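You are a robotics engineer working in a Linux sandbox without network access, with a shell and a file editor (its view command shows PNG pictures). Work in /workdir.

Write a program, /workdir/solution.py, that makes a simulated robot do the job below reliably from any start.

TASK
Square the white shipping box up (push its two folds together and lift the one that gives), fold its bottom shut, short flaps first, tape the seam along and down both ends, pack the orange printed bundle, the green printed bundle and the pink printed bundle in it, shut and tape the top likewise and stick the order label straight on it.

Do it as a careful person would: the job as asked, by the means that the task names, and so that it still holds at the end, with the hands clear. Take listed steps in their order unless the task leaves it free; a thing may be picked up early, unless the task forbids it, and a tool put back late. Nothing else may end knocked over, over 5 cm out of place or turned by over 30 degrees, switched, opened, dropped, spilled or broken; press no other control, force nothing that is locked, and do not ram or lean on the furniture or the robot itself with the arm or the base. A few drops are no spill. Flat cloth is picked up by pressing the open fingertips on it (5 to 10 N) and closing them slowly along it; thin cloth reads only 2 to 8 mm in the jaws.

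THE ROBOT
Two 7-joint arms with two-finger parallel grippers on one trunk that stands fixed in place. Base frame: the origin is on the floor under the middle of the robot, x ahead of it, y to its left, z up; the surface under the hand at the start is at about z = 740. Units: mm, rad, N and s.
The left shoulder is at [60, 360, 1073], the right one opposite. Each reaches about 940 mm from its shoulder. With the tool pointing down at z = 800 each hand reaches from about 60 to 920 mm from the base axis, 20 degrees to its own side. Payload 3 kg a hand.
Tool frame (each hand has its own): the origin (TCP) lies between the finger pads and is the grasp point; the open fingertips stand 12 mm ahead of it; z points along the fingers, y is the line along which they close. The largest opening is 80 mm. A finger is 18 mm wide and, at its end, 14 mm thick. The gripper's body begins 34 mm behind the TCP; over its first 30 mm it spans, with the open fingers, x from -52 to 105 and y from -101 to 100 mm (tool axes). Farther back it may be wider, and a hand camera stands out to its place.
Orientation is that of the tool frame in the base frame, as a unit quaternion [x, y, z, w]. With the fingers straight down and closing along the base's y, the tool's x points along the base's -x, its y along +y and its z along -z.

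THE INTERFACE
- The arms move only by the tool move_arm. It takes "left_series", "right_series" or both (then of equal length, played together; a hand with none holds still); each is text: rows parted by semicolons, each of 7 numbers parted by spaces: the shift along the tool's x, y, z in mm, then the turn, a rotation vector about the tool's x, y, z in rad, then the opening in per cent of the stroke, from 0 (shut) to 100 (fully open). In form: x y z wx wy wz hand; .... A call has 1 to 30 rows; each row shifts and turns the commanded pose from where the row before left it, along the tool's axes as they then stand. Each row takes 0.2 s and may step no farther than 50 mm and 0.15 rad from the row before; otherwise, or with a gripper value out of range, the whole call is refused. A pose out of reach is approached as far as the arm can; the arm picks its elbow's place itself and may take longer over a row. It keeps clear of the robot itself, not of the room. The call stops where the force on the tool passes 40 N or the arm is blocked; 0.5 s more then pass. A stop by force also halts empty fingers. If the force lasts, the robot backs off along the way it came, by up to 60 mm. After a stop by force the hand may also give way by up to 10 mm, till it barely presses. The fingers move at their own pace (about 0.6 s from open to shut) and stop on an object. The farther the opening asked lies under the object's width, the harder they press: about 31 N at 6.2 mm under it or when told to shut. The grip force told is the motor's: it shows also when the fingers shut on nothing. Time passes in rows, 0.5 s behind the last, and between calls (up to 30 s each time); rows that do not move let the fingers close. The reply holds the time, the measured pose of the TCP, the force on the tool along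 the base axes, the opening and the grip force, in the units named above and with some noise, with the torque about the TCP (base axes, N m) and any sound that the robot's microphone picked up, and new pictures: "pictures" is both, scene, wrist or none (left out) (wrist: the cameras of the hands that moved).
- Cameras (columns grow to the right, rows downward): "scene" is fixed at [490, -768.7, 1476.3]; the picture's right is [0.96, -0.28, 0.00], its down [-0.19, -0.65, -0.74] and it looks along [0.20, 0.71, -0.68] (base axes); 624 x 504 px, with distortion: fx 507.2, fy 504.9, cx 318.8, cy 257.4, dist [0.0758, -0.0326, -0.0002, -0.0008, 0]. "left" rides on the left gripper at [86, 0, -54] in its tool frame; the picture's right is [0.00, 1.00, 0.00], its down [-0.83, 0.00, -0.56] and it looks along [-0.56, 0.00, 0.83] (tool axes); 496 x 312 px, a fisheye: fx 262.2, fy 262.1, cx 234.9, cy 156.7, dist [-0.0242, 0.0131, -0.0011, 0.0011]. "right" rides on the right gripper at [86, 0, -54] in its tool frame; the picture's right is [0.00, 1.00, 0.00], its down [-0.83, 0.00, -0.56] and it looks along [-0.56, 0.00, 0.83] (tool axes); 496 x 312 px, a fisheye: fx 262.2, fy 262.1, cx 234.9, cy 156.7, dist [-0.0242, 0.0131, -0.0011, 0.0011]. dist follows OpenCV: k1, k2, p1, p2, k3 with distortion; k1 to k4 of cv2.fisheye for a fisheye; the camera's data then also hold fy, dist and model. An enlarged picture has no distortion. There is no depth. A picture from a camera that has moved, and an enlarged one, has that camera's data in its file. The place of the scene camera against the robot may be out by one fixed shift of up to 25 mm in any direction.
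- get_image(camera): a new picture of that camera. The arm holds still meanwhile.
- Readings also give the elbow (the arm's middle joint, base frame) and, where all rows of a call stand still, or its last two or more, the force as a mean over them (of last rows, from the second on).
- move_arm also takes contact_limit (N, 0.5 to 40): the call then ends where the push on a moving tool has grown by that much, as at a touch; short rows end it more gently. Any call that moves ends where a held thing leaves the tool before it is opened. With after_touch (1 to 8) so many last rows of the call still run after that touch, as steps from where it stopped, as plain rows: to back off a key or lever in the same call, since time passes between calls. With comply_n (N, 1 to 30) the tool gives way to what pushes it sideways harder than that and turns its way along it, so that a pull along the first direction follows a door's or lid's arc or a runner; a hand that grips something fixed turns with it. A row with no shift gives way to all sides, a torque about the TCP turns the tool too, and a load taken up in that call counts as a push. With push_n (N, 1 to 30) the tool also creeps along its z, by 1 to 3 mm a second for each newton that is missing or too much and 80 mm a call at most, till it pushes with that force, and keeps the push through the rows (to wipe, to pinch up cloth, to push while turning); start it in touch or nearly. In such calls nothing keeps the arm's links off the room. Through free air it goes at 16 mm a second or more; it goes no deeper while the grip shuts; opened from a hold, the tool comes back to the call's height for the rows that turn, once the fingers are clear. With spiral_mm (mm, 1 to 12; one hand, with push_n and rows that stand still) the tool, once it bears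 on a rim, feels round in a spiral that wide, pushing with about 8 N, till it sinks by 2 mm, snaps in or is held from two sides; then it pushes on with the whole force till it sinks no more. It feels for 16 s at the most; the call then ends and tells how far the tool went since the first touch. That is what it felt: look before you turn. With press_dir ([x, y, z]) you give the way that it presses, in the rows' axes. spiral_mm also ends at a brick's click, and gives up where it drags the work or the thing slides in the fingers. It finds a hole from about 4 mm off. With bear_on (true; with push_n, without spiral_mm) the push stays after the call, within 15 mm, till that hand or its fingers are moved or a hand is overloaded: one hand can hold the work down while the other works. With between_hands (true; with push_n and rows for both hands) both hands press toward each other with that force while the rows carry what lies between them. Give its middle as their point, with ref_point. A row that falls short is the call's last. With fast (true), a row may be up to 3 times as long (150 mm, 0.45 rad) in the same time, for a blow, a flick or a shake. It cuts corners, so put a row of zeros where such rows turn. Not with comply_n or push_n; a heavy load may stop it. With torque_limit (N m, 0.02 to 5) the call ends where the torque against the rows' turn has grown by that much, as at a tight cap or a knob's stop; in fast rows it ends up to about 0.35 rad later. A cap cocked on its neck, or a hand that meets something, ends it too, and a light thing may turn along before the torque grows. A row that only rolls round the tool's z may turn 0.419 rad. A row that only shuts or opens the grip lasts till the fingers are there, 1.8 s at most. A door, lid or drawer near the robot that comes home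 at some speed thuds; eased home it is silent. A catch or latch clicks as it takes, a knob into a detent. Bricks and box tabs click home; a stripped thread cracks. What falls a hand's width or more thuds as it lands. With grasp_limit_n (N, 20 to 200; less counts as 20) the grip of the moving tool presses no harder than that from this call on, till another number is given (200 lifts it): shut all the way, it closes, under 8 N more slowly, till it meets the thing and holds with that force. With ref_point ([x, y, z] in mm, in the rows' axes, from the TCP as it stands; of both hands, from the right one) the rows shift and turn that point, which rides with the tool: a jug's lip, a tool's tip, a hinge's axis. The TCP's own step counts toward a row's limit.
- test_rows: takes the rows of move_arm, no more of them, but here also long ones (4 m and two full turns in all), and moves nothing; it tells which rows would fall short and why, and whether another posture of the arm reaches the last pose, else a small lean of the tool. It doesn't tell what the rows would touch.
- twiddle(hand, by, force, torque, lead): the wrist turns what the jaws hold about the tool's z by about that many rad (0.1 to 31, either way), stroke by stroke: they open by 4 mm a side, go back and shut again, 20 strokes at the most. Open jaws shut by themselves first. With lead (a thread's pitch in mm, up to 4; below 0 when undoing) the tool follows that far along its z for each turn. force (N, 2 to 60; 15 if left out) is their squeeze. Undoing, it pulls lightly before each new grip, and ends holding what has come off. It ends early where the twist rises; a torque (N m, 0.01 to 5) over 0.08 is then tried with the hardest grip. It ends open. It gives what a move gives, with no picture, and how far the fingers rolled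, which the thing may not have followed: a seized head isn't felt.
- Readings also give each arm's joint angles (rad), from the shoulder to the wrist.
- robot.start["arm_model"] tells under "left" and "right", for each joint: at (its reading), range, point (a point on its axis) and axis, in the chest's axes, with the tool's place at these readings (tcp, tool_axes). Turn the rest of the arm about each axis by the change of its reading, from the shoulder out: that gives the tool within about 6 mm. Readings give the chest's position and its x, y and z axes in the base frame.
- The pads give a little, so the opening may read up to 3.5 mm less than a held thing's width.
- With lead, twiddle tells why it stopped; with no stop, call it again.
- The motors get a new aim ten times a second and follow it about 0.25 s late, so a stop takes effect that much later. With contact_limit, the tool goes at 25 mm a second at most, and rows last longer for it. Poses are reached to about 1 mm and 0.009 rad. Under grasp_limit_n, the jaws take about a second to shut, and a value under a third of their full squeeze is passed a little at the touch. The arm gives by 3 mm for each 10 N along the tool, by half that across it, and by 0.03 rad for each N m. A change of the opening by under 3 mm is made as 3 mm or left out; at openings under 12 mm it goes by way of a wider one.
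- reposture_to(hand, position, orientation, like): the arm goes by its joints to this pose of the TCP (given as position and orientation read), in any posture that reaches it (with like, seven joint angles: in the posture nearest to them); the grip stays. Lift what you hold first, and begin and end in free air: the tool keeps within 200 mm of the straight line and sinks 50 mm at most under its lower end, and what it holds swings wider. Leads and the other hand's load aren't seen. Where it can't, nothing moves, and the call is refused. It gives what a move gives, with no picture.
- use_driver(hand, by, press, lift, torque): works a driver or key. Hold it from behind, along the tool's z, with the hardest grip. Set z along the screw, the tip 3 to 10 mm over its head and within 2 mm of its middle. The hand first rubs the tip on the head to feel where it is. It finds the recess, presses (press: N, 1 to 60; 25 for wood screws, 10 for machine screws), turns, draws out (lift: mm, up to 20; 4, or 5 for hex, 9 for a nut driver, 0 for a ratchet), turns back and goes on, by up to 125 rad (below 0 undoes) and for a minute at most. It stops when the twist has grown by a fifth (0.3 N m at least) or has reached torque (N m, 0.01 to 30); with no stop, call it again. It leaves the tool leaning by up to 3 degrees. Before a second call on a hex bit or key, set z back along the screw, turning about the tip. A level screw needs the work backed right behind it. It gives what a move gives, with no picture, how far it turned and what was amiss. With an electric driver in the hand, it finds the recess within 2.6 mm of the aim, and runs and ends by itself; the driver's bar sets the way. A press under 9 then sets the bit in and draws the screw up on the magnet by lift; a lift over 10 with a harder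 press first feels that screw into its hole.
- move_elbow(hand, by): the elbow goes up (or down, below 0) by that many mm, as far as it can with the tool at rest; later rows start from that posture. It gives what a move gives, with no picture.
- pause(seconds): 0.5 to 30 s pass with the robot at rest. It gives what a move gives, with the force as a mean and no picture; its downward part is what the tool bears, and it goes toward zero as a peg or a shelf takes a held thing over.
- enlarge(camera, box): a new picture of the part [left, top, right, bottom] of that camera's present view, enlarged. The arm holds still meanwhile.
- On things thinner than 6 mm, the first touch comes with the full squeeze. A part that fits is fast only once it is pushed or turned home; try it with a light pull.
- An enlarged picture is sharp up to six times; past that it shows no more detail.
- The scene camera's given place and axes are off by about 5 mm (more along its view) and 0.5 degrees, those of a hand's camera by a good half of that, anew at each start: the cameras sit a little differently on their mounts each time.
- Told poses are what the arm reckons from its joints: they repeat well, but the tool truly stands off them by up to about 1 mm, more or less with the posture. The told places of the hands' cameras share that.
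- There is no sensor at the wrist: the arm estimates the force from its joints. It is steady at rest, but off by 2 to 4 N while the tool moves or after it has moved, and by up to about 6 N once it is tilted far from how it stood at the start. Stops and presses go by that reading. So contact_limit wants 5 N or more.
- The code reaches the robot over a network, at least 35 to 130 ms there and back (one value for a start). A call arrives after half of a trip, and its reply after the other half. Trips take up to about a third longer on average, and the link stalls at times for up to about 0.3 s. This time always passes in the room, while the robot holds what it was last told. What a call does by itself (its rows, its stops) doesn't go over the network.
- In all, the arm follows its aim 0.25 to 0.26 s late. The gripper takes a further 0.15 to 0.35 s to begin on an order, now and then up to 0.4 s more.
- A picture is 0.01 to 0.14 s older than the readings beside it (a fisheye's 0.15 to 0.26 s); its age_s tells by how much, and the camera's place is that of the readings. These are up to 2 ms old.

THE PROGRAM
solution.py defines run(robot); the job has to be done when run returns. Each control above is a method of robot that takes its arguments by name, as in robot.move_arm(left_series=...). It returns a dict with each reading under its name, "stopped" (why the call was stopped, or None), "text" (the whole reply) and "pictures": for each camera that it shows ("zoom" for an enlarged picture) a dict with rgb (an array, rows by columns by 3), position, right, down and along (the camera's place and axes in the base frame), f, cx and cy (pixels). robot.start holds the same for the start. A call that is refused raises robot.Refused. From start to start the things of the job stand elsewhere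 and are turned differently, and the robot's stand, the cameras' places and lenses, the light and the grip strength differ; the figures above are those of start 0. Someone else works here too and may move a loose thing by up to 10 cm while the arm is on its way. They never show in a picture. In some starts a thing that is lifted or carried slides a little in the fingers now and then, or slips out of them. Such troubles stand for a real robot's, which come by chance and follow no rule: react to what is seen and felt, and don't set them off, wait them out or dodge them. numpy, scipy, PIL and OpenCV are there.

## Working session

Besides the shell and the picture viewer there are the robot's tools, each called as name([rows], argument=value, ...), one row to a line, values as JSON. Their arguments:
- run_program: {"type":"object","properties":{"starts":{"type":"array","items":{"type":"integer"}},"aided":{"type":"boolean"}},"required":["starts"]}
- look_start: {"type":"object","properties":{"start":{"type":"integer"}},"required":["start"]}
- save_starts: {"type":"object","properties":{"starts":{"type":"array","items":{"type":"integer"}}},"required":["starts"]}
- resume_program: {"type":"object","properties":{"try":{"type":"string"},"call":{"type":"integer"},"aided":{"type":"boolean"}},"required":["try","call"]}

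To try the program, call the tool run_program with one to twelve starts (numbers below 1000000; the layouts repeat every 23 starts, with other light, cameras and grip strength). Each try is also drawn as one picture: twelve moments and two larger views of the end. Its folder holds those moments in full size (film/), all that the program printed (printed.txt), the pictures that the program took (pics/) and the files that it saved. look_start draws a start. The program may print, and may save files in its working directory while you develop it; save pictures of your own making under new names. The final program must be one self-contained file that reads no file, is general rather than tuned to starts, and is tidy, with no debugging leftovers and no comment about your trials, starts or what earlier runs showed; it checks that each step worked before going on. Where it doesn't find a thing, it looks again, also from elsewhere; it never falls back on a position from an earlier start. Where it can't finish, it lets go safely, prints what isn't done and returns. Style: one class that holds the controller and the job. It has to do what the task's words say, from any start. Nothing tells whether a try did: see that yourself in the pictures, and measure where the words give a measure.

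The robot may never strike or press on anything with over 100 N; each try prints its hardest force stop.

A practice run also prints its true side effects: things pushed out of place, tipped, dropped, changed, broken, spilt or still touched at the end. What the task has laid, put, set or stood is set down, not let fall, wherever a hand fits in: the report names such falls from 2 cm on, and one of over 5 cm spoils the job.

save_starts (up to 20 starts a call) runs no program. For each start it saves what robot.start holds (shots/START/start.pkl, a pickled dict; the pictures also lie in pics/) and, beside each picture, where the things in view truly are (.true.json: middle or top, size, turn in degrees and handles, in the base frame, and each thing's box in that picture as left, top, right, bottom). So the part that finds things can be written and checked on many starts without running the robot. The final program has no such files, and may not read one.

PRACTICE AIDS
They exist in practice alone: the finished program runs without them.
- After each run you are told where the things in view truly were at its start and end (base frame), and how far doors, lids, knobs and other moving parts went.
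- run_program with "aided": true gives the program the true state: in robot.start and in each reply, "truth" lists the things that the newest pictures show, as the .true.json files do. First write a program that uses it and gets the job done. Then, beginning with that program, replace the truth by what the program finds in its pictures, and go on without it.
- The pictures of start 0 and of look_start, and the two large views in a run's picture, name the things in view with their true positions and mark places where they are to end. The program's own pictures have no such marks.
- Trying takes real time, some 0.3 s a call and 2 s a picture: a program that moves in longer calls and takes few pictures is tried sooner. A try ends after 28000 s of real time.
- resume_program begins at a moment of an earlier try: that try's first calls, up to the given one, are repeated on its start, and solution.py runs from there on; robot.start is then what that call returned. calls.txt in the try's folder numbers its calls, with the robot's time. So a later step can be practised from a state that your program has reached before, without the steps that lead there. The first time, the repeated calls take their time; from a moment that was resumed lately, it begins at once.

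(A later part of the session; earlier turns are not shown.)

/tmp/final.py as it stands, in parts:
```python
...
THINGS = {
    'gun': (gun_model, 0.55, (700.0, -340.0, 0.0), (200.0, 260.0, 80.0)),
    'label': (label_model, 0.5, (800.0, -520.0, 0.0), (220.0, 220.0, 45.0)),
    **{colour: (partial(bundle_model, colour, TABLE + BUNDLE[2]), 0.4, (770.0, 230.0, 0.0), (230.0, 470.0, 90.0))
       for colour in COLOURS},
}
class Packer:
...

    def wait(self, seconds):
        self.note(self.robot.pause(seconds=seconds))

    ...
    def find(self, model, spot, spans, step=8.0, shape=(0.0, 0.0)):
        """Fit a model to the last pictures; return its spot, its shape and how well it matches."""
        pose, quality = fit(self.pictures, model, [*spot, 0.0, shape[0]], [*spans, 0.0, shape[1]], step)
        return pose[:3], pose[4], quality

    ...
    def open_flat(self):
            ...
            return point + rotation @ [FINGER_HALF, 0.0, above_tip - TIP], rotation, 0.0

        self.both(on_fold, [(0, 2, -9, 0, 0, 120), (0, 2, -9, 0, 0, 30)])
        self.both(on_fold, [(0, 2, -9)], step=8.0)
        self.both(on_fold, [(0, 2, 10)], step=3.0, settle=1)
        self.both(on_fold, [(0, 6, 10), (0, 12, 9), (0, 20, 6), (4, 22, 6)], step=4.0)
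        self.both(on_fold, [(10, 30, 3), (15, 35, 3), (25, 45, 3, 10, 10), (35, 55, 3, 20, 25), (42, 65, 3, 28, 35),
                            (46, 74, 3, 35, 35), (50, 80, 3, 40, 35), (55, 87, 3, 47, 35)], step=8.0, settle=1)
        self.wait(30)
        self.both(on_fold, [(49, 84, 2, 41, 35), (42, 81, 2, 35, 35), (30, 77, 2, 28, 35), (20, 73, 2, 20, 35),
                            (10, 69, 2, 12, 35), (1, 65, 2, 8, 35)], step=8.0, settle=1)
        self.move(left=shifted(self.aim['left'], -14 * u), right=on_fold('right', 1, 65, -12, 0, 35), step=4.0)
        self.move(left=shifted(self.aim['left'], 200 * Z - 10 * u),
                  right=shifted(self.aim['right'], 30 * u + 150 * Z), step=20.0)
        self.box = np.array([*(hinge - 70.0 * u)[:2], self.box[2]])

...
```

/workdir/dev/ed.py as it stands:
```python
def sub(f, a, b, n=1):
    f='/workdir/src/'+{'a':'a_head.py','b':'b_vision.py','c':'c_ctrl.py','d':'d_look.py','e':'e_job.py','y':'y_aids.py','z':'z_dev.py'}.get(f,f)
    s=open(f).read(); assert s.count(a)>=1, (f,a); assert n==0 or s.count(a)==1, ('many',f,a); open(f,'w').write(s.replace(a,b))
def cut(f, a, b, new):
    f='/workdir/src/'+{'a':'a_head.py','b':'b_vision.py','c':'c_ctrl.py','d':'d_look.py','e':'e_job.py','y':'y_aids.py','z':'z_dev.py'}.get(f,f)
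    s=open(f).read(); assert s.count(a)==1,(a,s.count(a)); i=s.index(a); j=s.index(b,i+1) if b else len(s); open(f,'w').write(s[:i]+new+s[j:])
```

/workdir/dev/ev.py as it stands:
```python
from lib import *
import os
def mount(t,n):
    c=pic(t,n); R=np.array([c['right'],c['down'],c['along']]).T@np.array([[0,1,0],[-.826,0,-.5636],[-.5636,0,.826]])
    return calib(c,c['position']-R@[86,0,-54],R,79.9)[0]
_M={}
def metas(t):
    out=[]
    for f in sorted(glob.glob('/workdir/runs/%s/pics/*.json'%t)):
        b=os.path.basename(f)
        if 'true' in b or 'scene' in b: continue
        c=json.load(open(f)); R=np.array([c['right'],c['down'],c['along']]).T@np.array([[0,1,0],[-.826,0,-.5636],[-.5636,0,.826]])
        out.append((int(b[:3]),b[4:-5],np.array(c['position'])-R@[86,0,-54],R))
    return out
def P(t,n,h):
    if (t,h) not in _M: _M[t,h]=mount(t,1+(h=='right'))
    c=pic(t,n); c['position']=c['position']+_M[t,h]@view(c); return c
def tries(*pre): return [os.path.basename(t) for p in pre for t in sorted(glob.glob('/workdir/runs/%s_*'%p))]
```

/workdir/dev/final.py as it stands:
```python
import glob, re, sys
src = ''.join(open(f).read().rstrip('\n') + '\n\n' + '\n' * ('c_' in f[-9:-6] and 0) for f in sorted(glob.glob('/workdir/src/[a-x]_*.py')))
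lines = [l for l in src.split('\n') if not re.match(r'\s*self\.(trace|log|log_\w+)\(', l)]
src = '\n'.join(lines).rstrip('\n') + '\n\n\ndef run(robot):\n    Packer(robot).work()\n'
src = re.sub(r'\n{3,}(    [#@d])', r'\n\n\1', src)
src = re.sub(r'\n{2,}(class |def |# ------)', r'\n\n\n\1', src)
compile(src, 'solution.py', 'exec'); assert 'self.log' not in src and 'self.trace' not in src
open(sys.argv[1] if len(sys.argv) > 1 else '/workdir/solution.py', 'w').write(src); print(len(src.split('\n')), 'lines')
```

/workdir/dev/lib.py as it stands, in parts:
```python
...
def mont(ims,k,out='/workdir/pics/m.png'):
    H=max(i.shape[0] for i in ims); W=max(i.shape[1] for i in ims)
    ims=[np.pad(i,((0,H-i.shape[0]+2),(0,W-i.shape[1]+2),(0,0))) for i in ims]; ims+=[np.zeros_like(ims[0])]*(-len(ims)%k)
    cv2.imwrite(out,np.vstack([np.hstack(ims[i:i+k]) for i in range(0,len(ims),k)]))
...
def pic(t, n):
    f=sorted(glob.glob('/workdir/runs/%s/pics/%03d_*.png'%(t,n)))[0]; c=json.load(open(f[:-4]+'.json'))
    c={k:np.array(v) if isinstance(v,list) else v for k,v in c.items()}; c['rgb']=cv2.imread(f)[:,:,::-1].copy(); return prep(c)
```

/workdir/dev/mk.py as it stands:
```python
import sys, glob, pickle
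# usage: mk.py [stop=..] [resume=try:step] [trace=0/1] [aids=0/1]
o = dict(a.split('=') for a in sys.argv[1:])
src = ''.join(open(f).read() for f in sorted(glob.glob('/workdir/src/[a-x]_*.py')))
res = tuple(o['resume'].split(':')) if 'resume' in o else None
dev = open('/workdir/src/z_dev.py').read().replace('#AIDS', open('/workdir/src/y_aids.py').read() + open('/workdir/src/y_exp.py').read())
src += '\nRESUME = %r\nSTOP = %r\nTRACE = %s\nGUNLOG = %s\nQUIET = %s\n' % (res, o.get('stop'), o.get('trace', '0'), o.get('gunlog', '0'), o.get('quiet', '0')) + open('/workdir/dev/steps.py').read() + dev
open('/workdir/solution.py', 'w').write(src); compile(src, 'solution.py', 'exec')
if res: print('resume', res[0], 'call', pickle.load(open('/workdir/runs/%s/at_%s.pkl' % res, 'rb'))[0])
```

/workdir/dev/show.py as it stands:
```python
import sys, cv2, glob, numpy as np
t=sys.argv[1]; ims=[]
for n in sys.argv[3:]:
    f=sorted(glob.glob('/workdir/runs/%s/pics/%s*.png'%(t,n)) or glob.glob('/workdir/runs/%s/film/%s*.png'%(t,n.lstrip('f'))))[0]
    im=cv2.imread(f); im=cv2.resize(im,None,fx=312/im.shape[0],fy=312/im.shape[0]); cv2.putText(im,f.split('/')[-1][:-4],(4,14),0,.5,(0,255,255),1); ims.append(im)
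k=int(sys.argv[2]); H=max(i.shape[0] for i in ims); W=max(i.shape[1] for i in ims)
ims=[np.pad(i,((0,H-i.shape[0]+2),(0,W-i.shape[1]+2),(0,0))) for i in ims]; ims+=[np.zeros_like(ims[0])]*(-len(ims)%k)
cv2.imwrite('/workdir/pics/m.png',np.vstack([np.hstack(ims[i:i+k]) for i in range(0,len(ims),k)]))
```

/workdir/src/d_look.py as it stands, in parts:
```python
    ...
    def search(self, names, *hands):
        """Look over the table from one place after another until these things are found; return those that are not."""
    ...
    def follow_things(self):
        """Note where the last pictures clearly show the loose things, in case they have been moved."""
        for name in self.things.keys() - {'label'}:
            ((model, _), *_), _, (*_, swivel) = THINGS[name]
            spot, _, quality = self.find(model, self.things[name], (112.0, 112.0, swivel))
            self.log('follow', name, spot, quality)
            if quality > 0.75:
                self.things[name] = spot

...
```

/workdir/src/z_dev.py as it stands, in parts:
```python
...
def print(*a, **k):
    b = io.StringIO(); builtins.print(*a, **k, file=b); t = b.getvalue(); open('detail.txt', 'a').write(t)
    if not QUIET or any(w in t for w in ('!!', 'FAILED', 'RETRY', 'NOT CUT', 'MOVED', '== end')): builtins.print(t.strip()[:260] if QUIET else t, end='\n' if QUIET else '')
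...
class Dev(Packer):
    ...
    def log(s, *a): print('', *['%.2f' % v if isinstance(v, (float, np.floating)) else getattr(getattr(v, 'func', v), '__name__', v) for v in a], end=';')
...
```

resume_program(try="120_start209", call=196, aided=false)

```text
start 209: the program ran to its end; ended at 676 s after 75 calls; force stops 0; side effects: none; picture: runs/121_start209/film.png
truly, at the start (base frame, mm): white shipping box middle [724.0, 63.0, 742.0], turned -93.0 degrees; orange printed bundle middle [747.0, 253.0, 754.0], turned -5.0 degrees; white shipping box inside top [685.0, 65.0, 823.0], turned -93.0 degrees; green printed bundle middle [790.0, 336.0, 754.0], turned 5.0 degrees; pink printed bundle middle [821.0, 405.0, 754.0], turned -180.0 degrees; order label middle [797.0, -504.0, 815.0], turned -75.0 degrees; white shipping box back bottom flap middle [631.0, -93.0, 751.0], turned to 0.0 degrees (shut 90.0, open 0.0); red tape gun middle [751.0, -307.0, 769.0], turned 5.0 degrees; white shipping box left bottom flap middle [644.0, 122.0, 748.0], turned to 0.0 degrees (shut 90.0, open 0.0); white shipping box back wall middle [717.0, -97.0, 751.0], turned to 178.0 degrees (shut 90.0, open 0.0); white shipping box back top flap middle [803.0, -101.0, 751.0], turned to 0.0 degrees (shut 90.0, open 0.0); white shipping box left wall middle [727.0, 118.0, 748.0], turned to 2.0 degrees (shut 90.0, open 0.0); white shipping box front bottom flap middle [638.0, 67.0, 742.0], turned to 0.0 degrees (shut 90.0, open 0.0); white shipping box left top flap middle [809.0, 114.0, 748.0], turned to 0.0 degrees (shut 90.0, open 0.0)
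truly, at the end (base frame, mm): white shipping box middle [642.0, -134.0, 787.0], turned 168.0 degrees; orange printed bundle middle [665.0, -7.0, 761.0], turned -6.0 degrees; white shipping box inside top [660.0, -54.0, 748.0], turned 168.0 degrees; green printed bundle middle [642.0, -78.0, 761.0], turned 168.0 degrees; pink printed bundle middle [648.0, -89.0, 789.0], turned -13.0 degrees; order label middle [797.0, -504.0, 815.0], turned -75.0 degrees; white shipping box back top flap middle [680.0, 66.0, 842.0], turned to -77.0 degrees (shut 90.0, open 0.0); white shipping box front top flap middle [634.0, -173.0, 841.0], turned to -78.4 degrees (shut 90.0, open 0.0); white shipping box left top flap middle [791.0, -81.0, 870.0], turned to 0.0 degrees (shut 90.0, open 0.0); white shipping box right top flap middle [523.0, -25.0, 870.0], turned to -0.0 degrees (shut 90.0, open 0.0); white shipping box back wall middle [672.0, 27.0, 787.0], turned to 91.8 degrees (shut 90.0, open 0.0); white shipping box left wall middle [791.0, -81.0, 787.0], turned to 88.2 degrees (shut 90.0, open 0.0); white shipping box right wall middle [523.0, -24.0, 787.0], turned to 88.2 degrees (shut 90.0, open 0.0); white shipping box front bottom flap middle [651.0, -94.0, 742.0], turned to 90.2 degrees (shut 90.0, open 0.0); white shipping box back bottom flap middle [663.0, -12.0, 742.0], turned to 90.2 degrees (shut 90.0, open 0.0); white shipping box left bottom flap middle [751.0, -74.0, 746.0], turned to 89.9 degrees (shut 90.0, open 0.0)
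truly, parts that move: white shipping box back bottom flap turns from 90 (shut) to 0 (open) degrees: 0 at the start, -0.1 to 90.4 on the way, 90.2 at the end; white shipping box left bottom flap turns from 90 (shut) to 0 (open) degrees: 0 at the start, 0 to 150.6 on the way, 89.9 at the end; white shipping box back wall turns from 90 (shut) to 0 (open) degrees: 178 at the start, 45 to 178 on the way, 91.8 at the end; white shipping box back top flap turns from 90 (shut) to 0 (open) degrees: 0 at the start, -146.2 to 0.9 on the way, -77 at the end; white shipping box left wall turns from 90 (shut) to 0 (open) degrees: 2 at the start, 2 to 135 on the way, 88.2 at the end; white shipping box front bottom flap turns from 90 (shut) to 0 (open) degrees: 0 at the start, -0.2 to 90.4 on the way, 90.2 at the end; white shipping box left top flap turns from 90 (shut) to 0 (open) degrees: 0 at the start, 0 to 0 on the way, 0 at the end; white shipping box front top flap turns from 90 (shut) to 0 (open) degrees: 0 at the start, -148.2 to 1.8 on the way, -78.4 at the end
== orange 196
    faces set() 0.00 0.00 0.00
   orange v1 0.96 [748. 252.  -5.] 
 follow green [828.  315.    4.8] 0.96; follow orange [748.  251.6  -5.2] 0.96; follow gun [ 498.6 -492.4  -93. ] 0.00; follow pink [820.6 402.6   0.2] 0.99; grasp 37.69 0.00; box 0.93 [ 0.  -2.5 -0.2]; held 0.40 4.95 1.75;   spread v3 0.93 [657.  -55.  -12.6] d[-2  2 -1] c77  
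     []
    faces {'orange'} 0.37 0.19 0.22
== green 220
    faces {'orange'} 0.37 0.19 0.22
   green v4 0.98 [829. 315.   5.] 
 follow green [829.4 315.4   4.8] 0.98; follow gun [ 498.6 -492.4  -93. ] 0.00; follow pink [822.6 403.6   0.2] 1.00; grasp 30.15 0.00; box 0.71 [ 1.8 -1.2 -0.3]; held 0.60 6.45 0.85;   spread v6 0.90 [658.8 -50.8 -12. ] d[2 4 1] c77  
     []
    faces {'green', 'orange'} 0.33 0.19 0.22
== pink 246
    faces {'green', 'orange'} 0.33 0.19 0.22
   pink v7 1.00 [822. 404.   0.] 
 follow gun [ 498.6 -492.4  -93. ] 0.00; follow pink [822.2 403.6   0.2] 1.00; grasp 27.99 0.00; box 0.66 [ 3.8 -2.5 -0.4]; held 0.77 4.80 1.00;   spread v9 0.90 [657.5 -54.  -11.4] d[-1 -3  1] c77  
     []
    faces {'orange', 'pink'} 0.23 0.34 0.23
== shorts 271
```

```bash
cd /workdir && ls runs/121_start209/pics | grep png | tr '\n' ' '; cat runs/121_start209/log.txt | sed -n 36,52p | cut -c1-150
```

```text
230_right.png 236_left.png 248_right.png 255_left.png 256_right.png 262_left.png 275_right.png 283_left.png 284_right.png 289_left.png 302_right.png 310_left.png 311_right.png 232 t584 pick_bundle [874 319 793] f[-0.8 -0.2 -1.1] w42 j[ 0. 1.2 0. 0.8 -0. 0.9 0.1] | [ 520 -300 1130] f[-1.5 0.5 1.1] w0 j[ 0.1 -0.3 0. 2.2 0. 1.2
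233 t587 rise [874 319 989] f[-0.7 -0.3 0.3] w42 j[ 0. 1. 0. 0.8 -0. 1.2 0.1] | [ 520 -300 1130] f[-1.3 0.2 0.8] w0 j[ 0.1 -0.3 0. 2.2 0. 1.2 0.1] | 
234 t594 travel [694 61 988] f[-2.1 0.3 -1.2] w42 j[ 0. 0.7 0.5 1.4 -0.2 1.2 -1.7] | [ 520 -300 1130] f[0. 1. 0.6] w0 j[ 0.1 -0.3 0. 2.2 0. 1.2 0.1] |
235 t597 travel [614 -62 988] f[-1.8 0.3 0.6] w42 j[ 0.2 0.8 0.7 1.1 -0.4 1.5 -2.5] | [ 520 -300 1130] f[-0.4 1.6 1.5] w0 j[ 0.1 -0.3 0. 2.2 0. 1.2 0.
236 t601 travel [614 -62 988] f[-1.8 -0.1 0.1] w42 j[ 0.2 0.8 0.7 1.1 -0.4 1.5 -2.5] | [ 611 -265 1130] f[-1.3 0.5 1. ] w0 j[ 0.2 -0. -0.1 2. 0.2 1.1 
237 t601 look [614 -62 988] f[-1.8 -0.1 0.1] w42 j[ 0.2 0.8 0.7 1.1 -0.4 1.5 -2.5] | [ 611 -265 1130] f[-1.3 0.5 1. ] w0 j[ 0.2 -0. -0.1 2. 0.2 1.1 -1
238 t602 lay_in [606 -60 968] f[-1.9 -0.2 -0.3] w42 j[ 0.2 0.8 0.7 1.3 -0.4 1.5 -2.5] | [ 611 -265 1130] f[-1.3 0.6 1.5] w0 j[ 0.2 -0. -0.1 2. 0.2 1.1
239 t605 lay_in [607 -62 832] f[-1.4 -0.4 0.2] w42 j[ 0.2 1. 0.6 1.3 -0.4 1.2 -2.5] | [ 611 -265 1130] f[0.3 1.3 1.1] w0 j[ 0.2 -0. -0.1 2. 0.2 1.1 -1
240 t608 lay_in [607 -61 805] f[-2.1 -0.8 1.1] w42 j[ 0.2 1. 0.6 1.3 -0.4 1.2 -2.5] | [ 611 -265 1130] f[0. 1.3 1.3] w0 j[ 0.2 -0. -0.1 2. 0.2 1.1 -1.
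241 t611 lay_in [614 -32 808] f[-1.5 -1.1 1.2] w42 j[ 0.1 1. 0.6 1.4 -0.5 1.2 -2.5] | [ 611 -265 1130] f[0.2 1.5 1.7] w0 j[ 0.2 -0. -0.1 2. 0.2 1.1 -1
242 t613 grip [614 -33 808] f[-1.5 -2.9 2.4] w48 j[ 0.2 1. 0.6 1.4 -0.5 1.2 -2.5] | [ 611 -265 1130] f[0.2 1.6 1.5] w0 j[ 0.2 -0. -0.1 2. 0.2 1.1 -1.3
243 t615 rise [613 -34 990] f[-2.3 -1.1 1. ] w48 j[ 0.1 0.8 0.7 1.3 -0.3 1.5 -2.6] | [ 611 -265 1130] f[0.9 0.6 1.5] w0 j[ 0.2 -0. -0.1 2. 0.2 1.1 -1.
244 t620 travel [ 676 26 1090] f[-2. 0.6 0.9] w48 j[ 0.2 0.5 0.5 1.3 -0.2 1.3 -1.2] | [ 638 -138 1090] f[-0.4 1.6 0.7] w0 j[ 0.3 0.2 0. 1.8 -0. 1.2 -1
245 t620 look [ 676 26 1090] f[-2. 0.6 0.9] w48 j[ 0.2 0.5 0.5 1.3 -0.2 1.3 -1.2] | [ 638 -138 1090] f[-0.4 1.6 0.7] w0 j[ 0.3 0.2 0. 1.8 -0. 1.2 -1. 
246 t620 look [ 676 26 1090] f[-2. 0.6 0.9] w48 j[ 0.2 0.5 0.5 1.3 -0.2 1.3 -1.2] | [ 638 -138 1090] f[-0.4 1.6 0.7] w0 j[ 0.3 0.2 0. 1.8 -0. 1.2 -1. 
247 t622 rise [ 676 26 1100] f[-1.6 -0.4 0.9] w48 j[ 0.2 0.5 0.5 1.3 -0.2 1.4 -1.2] | [ 638 -138 1100] f[-1.2 1.6 0. ] w0 j[ 0.3 0.2 0. 1.7 -0. 1.2 -1
248 t624 repose [ 520 300 1130] f[-1.4 -0.8 1. ] w48 j[ 0. -0.3 0.1 2.2 0. 1.2 0.1] | [ 638 -138 1099] f[-0.9 1.9 0.8] w0 j[ 0.3 0.2 0. 1.7 -0. 1.2 -1
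```

```bash
cd /workdir && python3 dev/show.py 121_start209 2 255 283 284 310
```

```text
(no output)
```

View /workdir/pics/m.png

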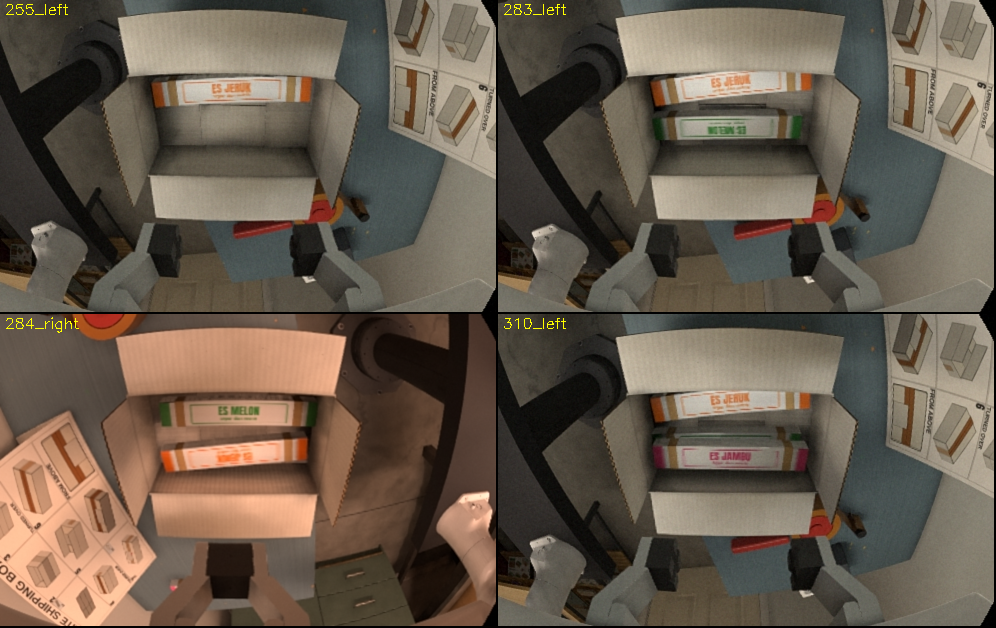

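```bash
cd /workdir/dev && cat > tmp_a.py <<'E'
from ev import *
ims=[]
for t in tries('120')[:-1]:
    m=[(n,h,p) for n,h,p,R in metas(t) if h=='left' and abs(p[2]-1091)<4 and p[1]<130]
    row=[]
    n=m[-2][0]
    im=pic(t,n)['rgb'][20:230,90:380,::-1].copy(); cv2.putText(im,t[-3:]+' %d'%n,(4,14),0,.5,(0,255,255),1); ims.append(im)
mont(ims,3)
E
python3 tmp_a.py
```

```text
(no output)
```

View /workdir/pics/m.png

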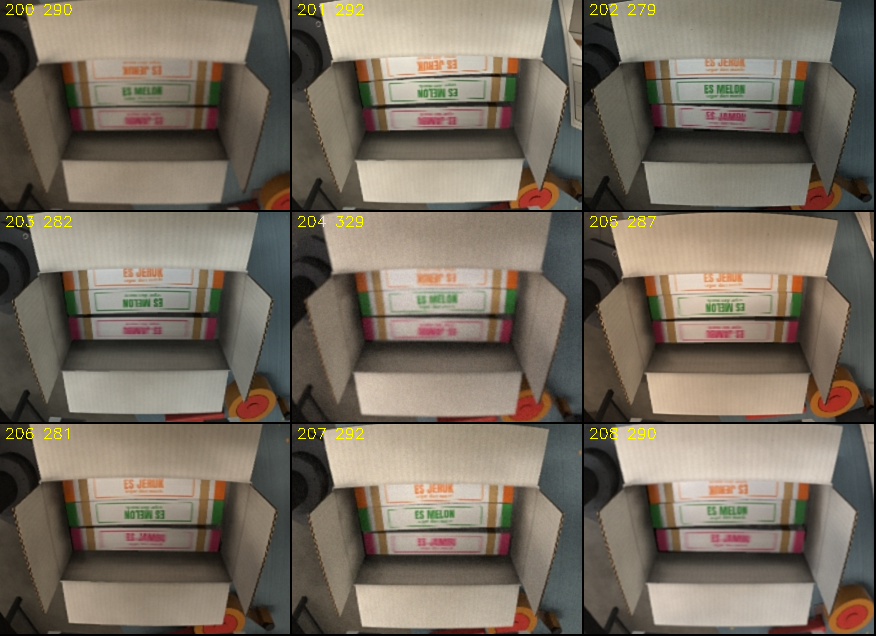

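```bash
cd /workdir && cat > solution.py <<'E'
import numpy as np, cv2
from scipy.spatial.transform import Rotation
def run(robot):
    def tell(tag):
        r=robot.get_image(camera='right'); 
        cv2.imwrite('p_%s.png'%tag, r['pictures']['right']['rgb'][:,:,::-1])
        print(tag, r['left_position'], r['left_contact_force'], r['left_width'], [(t['name'][:5],t.get('centre',t.get('top')),t['yaw'],t.get('tilt'),t.get('foot_top_z')) for t in r['truth'] if 'bundle' in t['name'] or 'inside' in t['name']])
        return r
    r=tell('a')
    R=Rotation.from_quat(r['left_orientation']).as_matrix()
    def go(d,n,o,**k):
        s=R.T@np.array(d,float)/n
        x=robot.move_arm(left_series='; '.join(['%.3f %.3f %.3f 0 0 0 %d'%(*s,o)]*n),**k); print(x['stopped'])
    go([0,0,-27],7,0); tell('b')
    go([0,0,3],1,0); go([6,28.4,0],10,0); tell('c')
    go([0,0,0],5,60); tell('d')
    go([0,0,40],2,60); tell('e')
E
echo ok
```

```text
ok
```

resume_program(try="121_start209", call=239, aided=true)

```text
start 209: the program crashed; ended at 605 s after 1 calls; force stops 0; side effects: order green is still touched; picture: runs/122_start209/film.png
truly, at the start (base frame, mm): white shipping box middle [724.0, 63.0, 742.0], turned -93.0 degrees; orange printed bundle middle [747.0, 253.0, 754.0], turned -5.0 degrees; white shipping box inside top [685.0, 65.0, 823.0], turned -93.0 degrees; green printed bundle middle [790.0, 336.0, 754.0], turned 5.0 degrees; pink printed bundle middle [821.0, 405.0, 754.0], turned -180.0 degrees; order label middle [797.0, -504.0, 815.0], turned -75.0 degrees; white shipping box back bottom flap middle [631.0, -93.0, 751.0], turned to 0.0 degrees (shut 90.0, open 0.0); red tape gun middle [751.0, -307.0, 769.0], turned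 5.0 degrees; white shipping box left bottom flap middle [644.0, 122.0, 748.0], turned to 0.0 degrees (shut 90.0, open 0.0); white shipping box back wall middle [717.0, -97.0, 751.0], turned to 178.0 degrees (shut 90.0, open 0.0); white shipping box back top flap middle [803.0, -101.0, 751.0], turned to 0.0 degrees (shut 90.0, open 0.0); white shipping box left wall middle [727.0, 118.0, 748.0], turned to 2.0 degrees (shut 90.0, open 0.0); white shipping box front bottom flap middle [638.0, 67.0, 742.0], turned to 0.0 degrees (shut 90.0, open 0.0); white shipping box left top flap middle [809.0, 114.0, 748.0], turned to 0.0 degrees (shut 90.0, open 0.0)
truly, at the end (base frame, mm): white shipping box middle [640.0, -134.0, 787.0], turned 167.0 degrees; orange printed bundle middle [663.0, -17.0, 761.0], turned -10.0 degrees; white shipping box inside top [659.0, -54.0, 748.0], turned 167.0 degrees; green printed bundle middle [651.0, -71.0, 817.0], turned 167.0 degrees; pink printed bundle middle [821.0, 405.0, 754.0], turned -180.0 degrees; order label middle [797.0, -504.0, 815.0], turned -75.0 degrees; white shipping box right top flap middle [523.0, -23.0, 870.0], turned to -0.0 degrees (shut 90.0, open 0.0); white shipping box right bottom flap middle [563.0, -31.0, 746.0], turned to 90.0 degrees (shut 90.0, open 0.0); white shipping box right wall middle [523.0, -22.0, 787.0], turned to 88.2 degrees (shut 90.0, open 0.0); white shipping box front bottom flap middle [650.0, -94.0, 742.0], turned to 90.2 degrees (shut 90.0, open 0.0); white shipping box front top flap middle [631.0, -173.0, 841.0], turned to -78.4 degrees (shut 90.0, open 0.0); white shipping box back bottom flap middle [664.0, -13.0, 742.0], turned to 90.2 degrees (shut 90.0, open 0.0); white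 shipping box back wall middle [673.0, 27.0, 787.0], turned to 91.8 degrees (shut 90.0, open 0.0); white shipping box back top flap middle [682.0, 65.0, 842.0], turned to -77.1 degrees (shut 90.0, open 0.0); white shipping box left bottom flap middle [750.0, -77.0, 746.0], turned to 90.0 degrees (shut 90.0, open 0.0); white shipping box left top flap middle [790.0, -85.0, 870.0], turned to 0.0 degrees (shut 90.0, open 0.0)
truly, parts that move: white shipping box back bottom flap turns from 90 (shut) to 0 (open) degrees: 0 at the start, 0 to 90.3 on the way, 90.2 at the end; white shipping box left bottom flap turns from 90 (shut) to 0 (open) degrees: 0 at the start, 0 to 90 on the way, 90 at the end; white shipping box back wall turns from 90 (shut) to 0 (open) degrees: 178 at the start, 91.8 to 178 on the way, 91.8 at the end; white shipping box back top flap turns from 90 (shut) to 0 (open) degrees: 0 at the start, -78.1 to 0 on the way, -77.1 at the end; white shipping box left wall turns from 90 (shut) to 0 (open) degrees: 2 at the start, 2 to 88.2 on the way, 88.2 at the end; white shipping box front bottom flap turns from 90 (shut) to 0 (open) degrees: 0 at the start, 0 to 90.2 on the way, 90.2 at the end; white shipping box left top flap turns from 90 (shut) to 0 (open) degrees: 0 at the start, 0 to 0 on the way, 0 at the end; white shipping box front top flap turns from 90 (shut) to 0 (open) degrees: -78.6 at the start, -78.6 to -78.4 on the way, -78.4 at the end
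Traceback (most recent call last):
  File "solution.py", line 9, in run
    r=tell('a')
  File "solution.py", line 7, in tell
    print(tag, r['left_position'], r['left_contact_force'], r['left_width'], [(t['name'][:5],t.get('centre',t.get('top')),t['yaw'],t.get('tilt'),t.get('foot_top_z')) for t in r['truth'] if 'bundle' in t['name'] or 'inside' in t['name']])
               ~^^^^^^^^^^^^^^^^^
KeyError: 'left_position'
```

```bash
cd /workdir && sed -i "s/        r=robot.get_image(camera='right'); /        r={**robot.pause(seconds=0.5),**robot.get_image(camera='right')}/" solution.py && grep -n pause solution.py
```

```text
5:        r={**robot.pause(seconds=0.5),**robot.get_image(camera='right')}
```

resume_program(try="121_start209", call=239, aided=true)

```text
start 209: the program ran to its end; ended at 619 s after 15 calls; force stops 0; side effects: none; picture: runs/123_start209/film.png
truly, at the start (base frame, mm): white shipping box middle [724.0, 63.0, 742.0], turned -93.0 degrees; orange printed bundle middle [747.0, 253.0, 754.0], turned -5.0 degrees; white shipping box inside top [685.0, 65.0, 823.0], turned -93.0 degrees; green printed bundle middle [790.0, 336.0, 754.0], turned 5.0 degrees; pink printed bundle middle [821.0, 405.0, 754.0], turned -180.0 degrees; order label middle [797.0, -504.0, 815.0], turned -75.0 degrees; white shipping box back bottom flap middle [631.0, -93.0, 751.0], turned to 0.0 degrees (shut 90.0, open 0.0); red tape gun middle [751.0, -307.0, 769.0], turned 5.0 degrees; white shipping box left bottom flap middle [644.0, 122.0, 748.0], turned to 0.0 degrees (shut 90.0, open 0.0); white shipping box back wall middle [717.0, -97.0, 751.0], turned to 178.0 degrees (shut 90.0, open 0.0); white shipping box back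 top flap middle [803.0, -101.0, 751.0], turned to 0.0 degrees (shut 90.0, open 0.0); white shipping box left wall middle [727.0, 118.0, 748.0], turned to 2.0 degrees (shut 90.0, open 0.0); white shipping box front bottom flap middle [638.0, 67.0, 742.0], turned to 0.0 degrees (shut 90.0, open 0.0); white shipping box left top flap middle [809.0, 114.0, 748.0], turned to 0.0 degrees (shut 90.0, open 0.0)
truly, at the end (base frame, mm): white shipping box middle [640.0, -133.0, 787.0], turned 167.0 degrees; orange printed bundle middle [666.0, -3.0, 761.0], turned -9.0 degrees; white shipping box inside top [659.0, -53.0, 748.0], turned 167.0 degrees; green printed bundle middle [656.0, -52.0, 761.0], turned 171.0 degrees; pink printed bundle middle [821.0, 405.0, 754.0], turned -180.0 degrees; order label middle [797.0, -504.0, 815.0], turned -75.0 degrees; white shipping box right top flap middle [523.0, -21.0, 870.0], turned to -0.0 degrees (shut 90.0, open 0.0); white shipping box back wall middle [673.0, 28.0, 787.0], turned to 91.8 degrees (shut 90.0, open 0.0); white shipping box right wall middle [524.0, -21.0, 787.0], turned to 88.2 degrees (shut 90.0, open 0.0); white shipping box right bottom flap middle [563.0, -29.0, 746.0], turned to 89.9 degrees (shut 90.0, open 0.0); white shipping box back bottom flap middle [664.0, -12.0, 742.0], turned to 90.2 degrees (shut 90.0, open 0.0); white shipping box back top flap middle [682.0, 66.0, 842.0], turned to -77.1 degrees (shut 90.0, open 0.0); white shipping box front bottom flap middle [649.0, -93.0, 742.0], turned to 90.2 degrees (shut 90.0, open 0.0); white shipping box front top flap middle [631.0, -171.0, 841.0], turned to -78.5 degrees (shut 90.0, open 0.0); white shipping box left bottom flap middle [750.0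, -76.0, 746.0], turned to 89.9 degrees (shut 90.0, open 0.0); white shipping box left top flap middle [790.0, -84.0, 870.0], turned to 0.0 degrees (shut 90.0, open 0.0)
truly, parts that move: white shipping box back bottom flap turns from 90 (shut) to 0 (open) degrees: 0 at the start, 0 to 90.2 on the way, 90.2 at the end; white shipping box left bottom flap turns from 90 (shut) to 0 (open) degrees: 0 at the start, 0 to 90 on the way, 89.9 at the end; white shipping box back wall turns from 90 (shut) to 0 (open) degrees: 178 at the start, 91.8 to 178 on the way, 91.8 at the end; white shipping box back top flap turns from 90 (shut) to 0 (open) degrees: 0 at the start, -77.1 to 0 on the way, -77.1 at the end; white shipping box left wall turns from 90 (shut) to 0 (open) degrees: 2 at the start, 2 to 88.2 on the way, 88.2 at the end; white shipping box front bottom flap turns from 90 (shut) to 0 (open) degrees: 0 at the start, 0 to 90.2 on the way, 90.2 at the end; white shipping box left top flap turns from 90 (shut) to 0 (open) degrees: 0 at the start, 0 to 0 on the way, 0 at the end; white shipping box right top flap turns from 90 (shut) to 0 (open) degrees: -0 at the start, -0 to -0 on the way, -0 at the end
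a [606.9, -60.6, 832.4] [-1.3, -0.1, 0.3] 42.0 [('orang', [663.0, -17.0, 761.0], -10.0, 0, [747.0, 775.0]), ('white', [659.0, -54.0, 748.0], 167.0, None, None), ('green', [651.0, -71.0, 817.0], 167.0, 8, [786.0, 848.0]), ('pink ', [821.0, 405.0, 754.0], -180.0, 0, [740.0, 768.0])]
None
b [607.1, -61.0, 806.3] [-2.6, -1.7, 2.5] 42.0 [('orang', [663.0, -17.0, 761.0], -10.0, 0, [747.0, 775.0]), ('green', [651.0, -71.0, 791.0], 167.0, 8, [760.0, 822.0]), ('pink ', [821.0, 405.0, 754.0], -180.0, 0, [740.0, 768.0])]
None
None
c [613.5, -32.9, 808.5] [-1.0, -1.8, 1.4] 42.0 [('orang', [666.0, -3.0, 761.0], -9.0, 0, [747.0, 775.0]), ('white', [659.0, -53.0, 748.0], 167.0, None, None), ('green', [658.0, -43.0, 793.0], 167.0, 8, [762.0, 825.0]), ('pink ', [821.0, 405.0, 754.0], -180.0, 0, [740.0, 768.0])]
None
d [613.6, -33.3, 808.4] [-1.8, -2.3, 3.2] 48.1 [('orang', [666.0, -3.0, 761.0], -9.0, 0, [747.0, 775.0]), ('white', [659.0, -53.0, 748.0], 167.0, None, None), ('green', [656.0, -52.0, 761.0], 171.0, 0, [747.0, 775.0]), ('pink ', [821.0, 405.0, 754.0], -180.0, 0, [740.0, 768.0])]
None
e [613.4, -32.3, 847.9] [-3.3, -0.7, 0.5] 48.1 [('orang', [666.0, -3.0, 761.0], -9.0, 0, [747.0, 775.0]), ('white', [659.0, -53.0, 748.0], 167.0, None, None), ('green', [656.0, -52.0, 761.0], 171.0, 0, [747.0, 775.0]), ('pink ', [821.0, 405.0, 754.0], -180.0, 0, [740.0, 768.0])]
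```

```bash
cd /workdir && python3 - <<'E'
import glob,re
for f in sorted(glob.glob('runs/11[89]_*/log.txt')):
    L=open(f).read().split('\n'); out=[]
    for i,l in enumerate(L):
        if ' lay_in ' in l and ' look ' in L[i-3] and ' lay_in ' in L[i-1] and ' lay_in ' in L[i-2]:
            def g(l,k):
                part=l.split('|')[k]; m=re.search(r'\[\s*(-?\d+)\s+(-?\d+)\s+(-?\d+)\] f\[\s*(\S+)\s+(\S+)\s+(\S+?)\s*\]',part); return [float(v) for v in m.groups()]
            k=0 if g(l,0)[2]<900 else 1
            a,b=g(L[i-1],k),g(l,k)
            out.append('%.0f/%.1f'%(a[2]-b[2],b[5]-a[5]))
    print(f.split('/')[1],out)
E
```

```text
118_start73 ['38/3.3', '32/1.4', '25/0.4']
118_start74 ['37/1.5', '28/1.4', '33/1.4']
118_start75 ['38/4.1', '27/0.4', '10/0.6']
118_start76 ['38/2.1', '30/1.0', '36/2.0']
118_start77 ['36/-0.6', '31/1.0', '37/0.9']
118_start78 ['38/2.7', '30/0.5', '8/-0.5']
118_start79 ['37/0.0', '28/-0.5', '36/1.6']
118_start80 ['37/4.1', '30/1.4', '38/-0.7']
118_start81 ['38/0.0', '25/1.7']
118_start82 ['37/0.6', '31/2.8', '37/0.8']
118_start83 []
118_start84 ['39/5.0', '31/0.3', '36/1.5']
119_start85 ['36/-0.1', '32/1.1', '37/1.6']
119_start86 ['36/1.1', '28/1.9', '19/-0.4']
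119_start87 ['35/-0.8', '33/3.1', '20/2.3']
119_start88 ['37/3.1', '32/1.6', '38/4.2']
119_start89 ['38/1.0', '28/-1.9', '24/-0.5']
119_start90 ['35/2.2', '31/0.7', '34/0.0']
119_start91 ['38/2.7', '25/0.4', '27/-0.4']
119_start92 ['38/3.2', '33/0.7', '37/0.6']
119_start93 ['32/0.4', '30/0.3', '39/2.5']
119_start94 ['37/1.3', '33/2.0', '25/-1.2']
119_start95 ['36/-0.7', '32/1.6', '35/1.5']
119_start96 ['36/2.9', '31/2.7', '24/-1.1']
```

```bash
cd /workdir && python3 dev/mk.py resume=121_start209:shorts quiet=1
```

```text
resume 121_start209 call 271
```

resume_program(try="121_start209", call=271, aided=false)

```text
start 209: the program ran to its end; ended at 1086 s after 155 calls; force stops 0; side effects: none; picture: runs/124_start209/film.png
truly, at the start (base frame, mm): white shipping box middle [724.0, 63.0, 742.0], turned -93.0 degrees; orange printed bundle middle [747.0, 253.0, 754.0], turned -5.0 degrees; white shipping box inside top [685.0, 65.0, 823.0], turned -93.0 degrees; green printed bundle middle [790.0, 336.0, 754.0], turned 5.0 degrees; pink printed bundle middle [821.0, 405.0, 754.0], turned -180.0 degrees; order label middle [797.0, -504.0, 815.0], turned -75.0 degrees; white shipping box back bottom flap middle [631.0, -93.0, 751.0], turned to 0.0 degrees (shut 90.0, open 0.0); red tape gun middle [751.0, -307.0, 769.0], turned 5.0 degrees; white shipping box left bottom flap middle [644.0, 122.0, 748.0], turned to 0.0 degrees (shut 90.0, open 0.0); white shipping box back wall middle [717.0, -97.0, 751.0], turned to 178.0 degrees (shut 90.0, open 0.0); white shipping box back top flap middle [803.0, -101.0, 751.0], turned to 0.0 degrees (shut 90.0, open 0.0); white shipping box left wall middle [727.0, 118.0, 748.0], turned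 to 2.0 degrees (shut 90.0, open 0.0); white shipping box front bottom flap middle [638.0, 67.0, 742.0], turned to 0.0 degrees (shut 90.0, open 0.0); white shipping box left top flap middle [809.0, 114.0, 748.0], turned to 0.0 degrees (shut 90.0, open 0.0)
truly, at the end (base frame, mm): white shipping box middle [638.0, -135.0, 787.0], turned 168.0 degrees; order label middle [645.0, -92.0, 835.0], turned -101.0 degrees; white shipping box front top flap middle [646.0, -95.0, 833.0], turned to 90.1 degrees (shut 90.0, open 0.0); white shipping box right top flap middle [559.0, -33.0, 829.0], turned to 89.9 degrees (shut 90.0, open 0.0); white shipping box back top flap middle [659.0, -14.0, 833.0], turned to 90.1 degrees (shut 90.0, open 0.0); white shipping box left top flap middle [747.0, -76.0, 829.0], turned to 89.9 degrees (shut 90.0, open 0.0); white shipping box right wall middle [519.0, -26.0, 787.0], turned to 88.2 degrees (shut 90.0, open 0.0); red tape gun middle [746.0, -307.0, 769.0], turned 5.0 degrees
truly, parts that move: white shipping box back bottom flap turns from 90 (shut) to 0 (open) degrees: 0 at the start, 0 to 90.2 on the way, 90 at the end; white shipping box left bottom flap turns from 90 (shut) to 0 (open) degrees: 0 at the start, 0 to 90 on the way, 89.7 at the end; white shipping box back wall turns from 90 (shut) to 0 (open) degrees: 178 at the start, 91.8 to 178 on the way, 91.8 at the end; white shipping box back top flap turns from 90 (shut) to 0 (open) degrees: 0 at the start, -77.1 to 90.3 on the way, 90.1 at the end; white shipping box left wall turns from 90 (shut) to 0 (open) degrees: 2 at the start, 2 to 88.2 on the way, 88.2 at the end; white shipping box front bottom flap turns from 90 (shut) to 0 (open) degrees: 0 at the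 start, 0 to 90.2 on the way, 90 at the end; white shipping box left top flap turns from 90 (shut) to 0 (open) degrees: 0 at the start, 0 to 103.8 on the way, 89.9 at the end; white shipping box right top flap turns from 90 (shut) to 0 (open) degrees: -0 at the start, -0 to 103.4 on the way, 89.9 at the end
== end 426 {'left': (0.81, 'j4', 426), 'right': (0.8, 'j4', 426)}
```

```bash
cd /workdir/dev && cat > tmp_e.py <<'E'
from ed import *
sub('d','''            ((model, _), *_), _, (*_, swivel) = THINGS[name]
            spot, _, quality = self.find(model, self.things[name], (112.0, 112.0, swivel))
''','''            ways, _, spans = THINGS[name]
            spot, _, quality = self.find(ways[0][0], self.things[name], (112.0, 112.0, spans[2]))
''')
sub('c','''    def wait(self, seconds):
''','''    def keep_bent(self, seconds):
        """Hold still on bent card: the longer a crease is held, the less it springs back."""
''')
sub('e','self.wait(','self.keep_bent(',0)
E
python3 tmp_e.py; cd ..; grep -n "wait(" src/*.py; python3 dev/final.py; awk 'length>120' solution.py; diff solution.py dev/final_v120.py; cp solution.py dev/final_v125.py
```

```text
1686 lines
606,607c606
<     def keep_bent(self, seconds):
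<         """Hold still on bent card: the longer a crease is held, the less it springs back."""
---
>     def wait(self, seconds):
716,723d714
<     def follow_things(self):
<         """Note where the last pictures clearly show the loose things, in case they have been moved."""
<         for name in self.things.keys() - {'label'}:
<             ways, _, spans = THINGS[name]
<             spot, _, quality = self.find(ways[0][0], self.things[name], (112.0, 112.0, spans[2]))
<             if quality > 0.75:
<                 self.things[name] = spot
< 
903c894
<         self.keep_bent(30)
---
>         self.wait(30)
987c978
<             self.keep_bent(30 if attempt else 1)
---
>             self.wait(30 if attempt else 1)
1007c998
<         self.keep_bent(30)
---
>         self.wait(30)
1041,1045d1031
<         self.go_home()
<         for hand in HANDS:
<             self.look(hand)
<             self.follow_things()
<         self.look_at_box('half shut')
1103c1089
<         self.keep_bent(30)
---
>         self.wait(30)
1383c1369
<                 self.keep_bent(30)
---
>                 self.wait(30)
1491d1476
<             self.follow_things()
```

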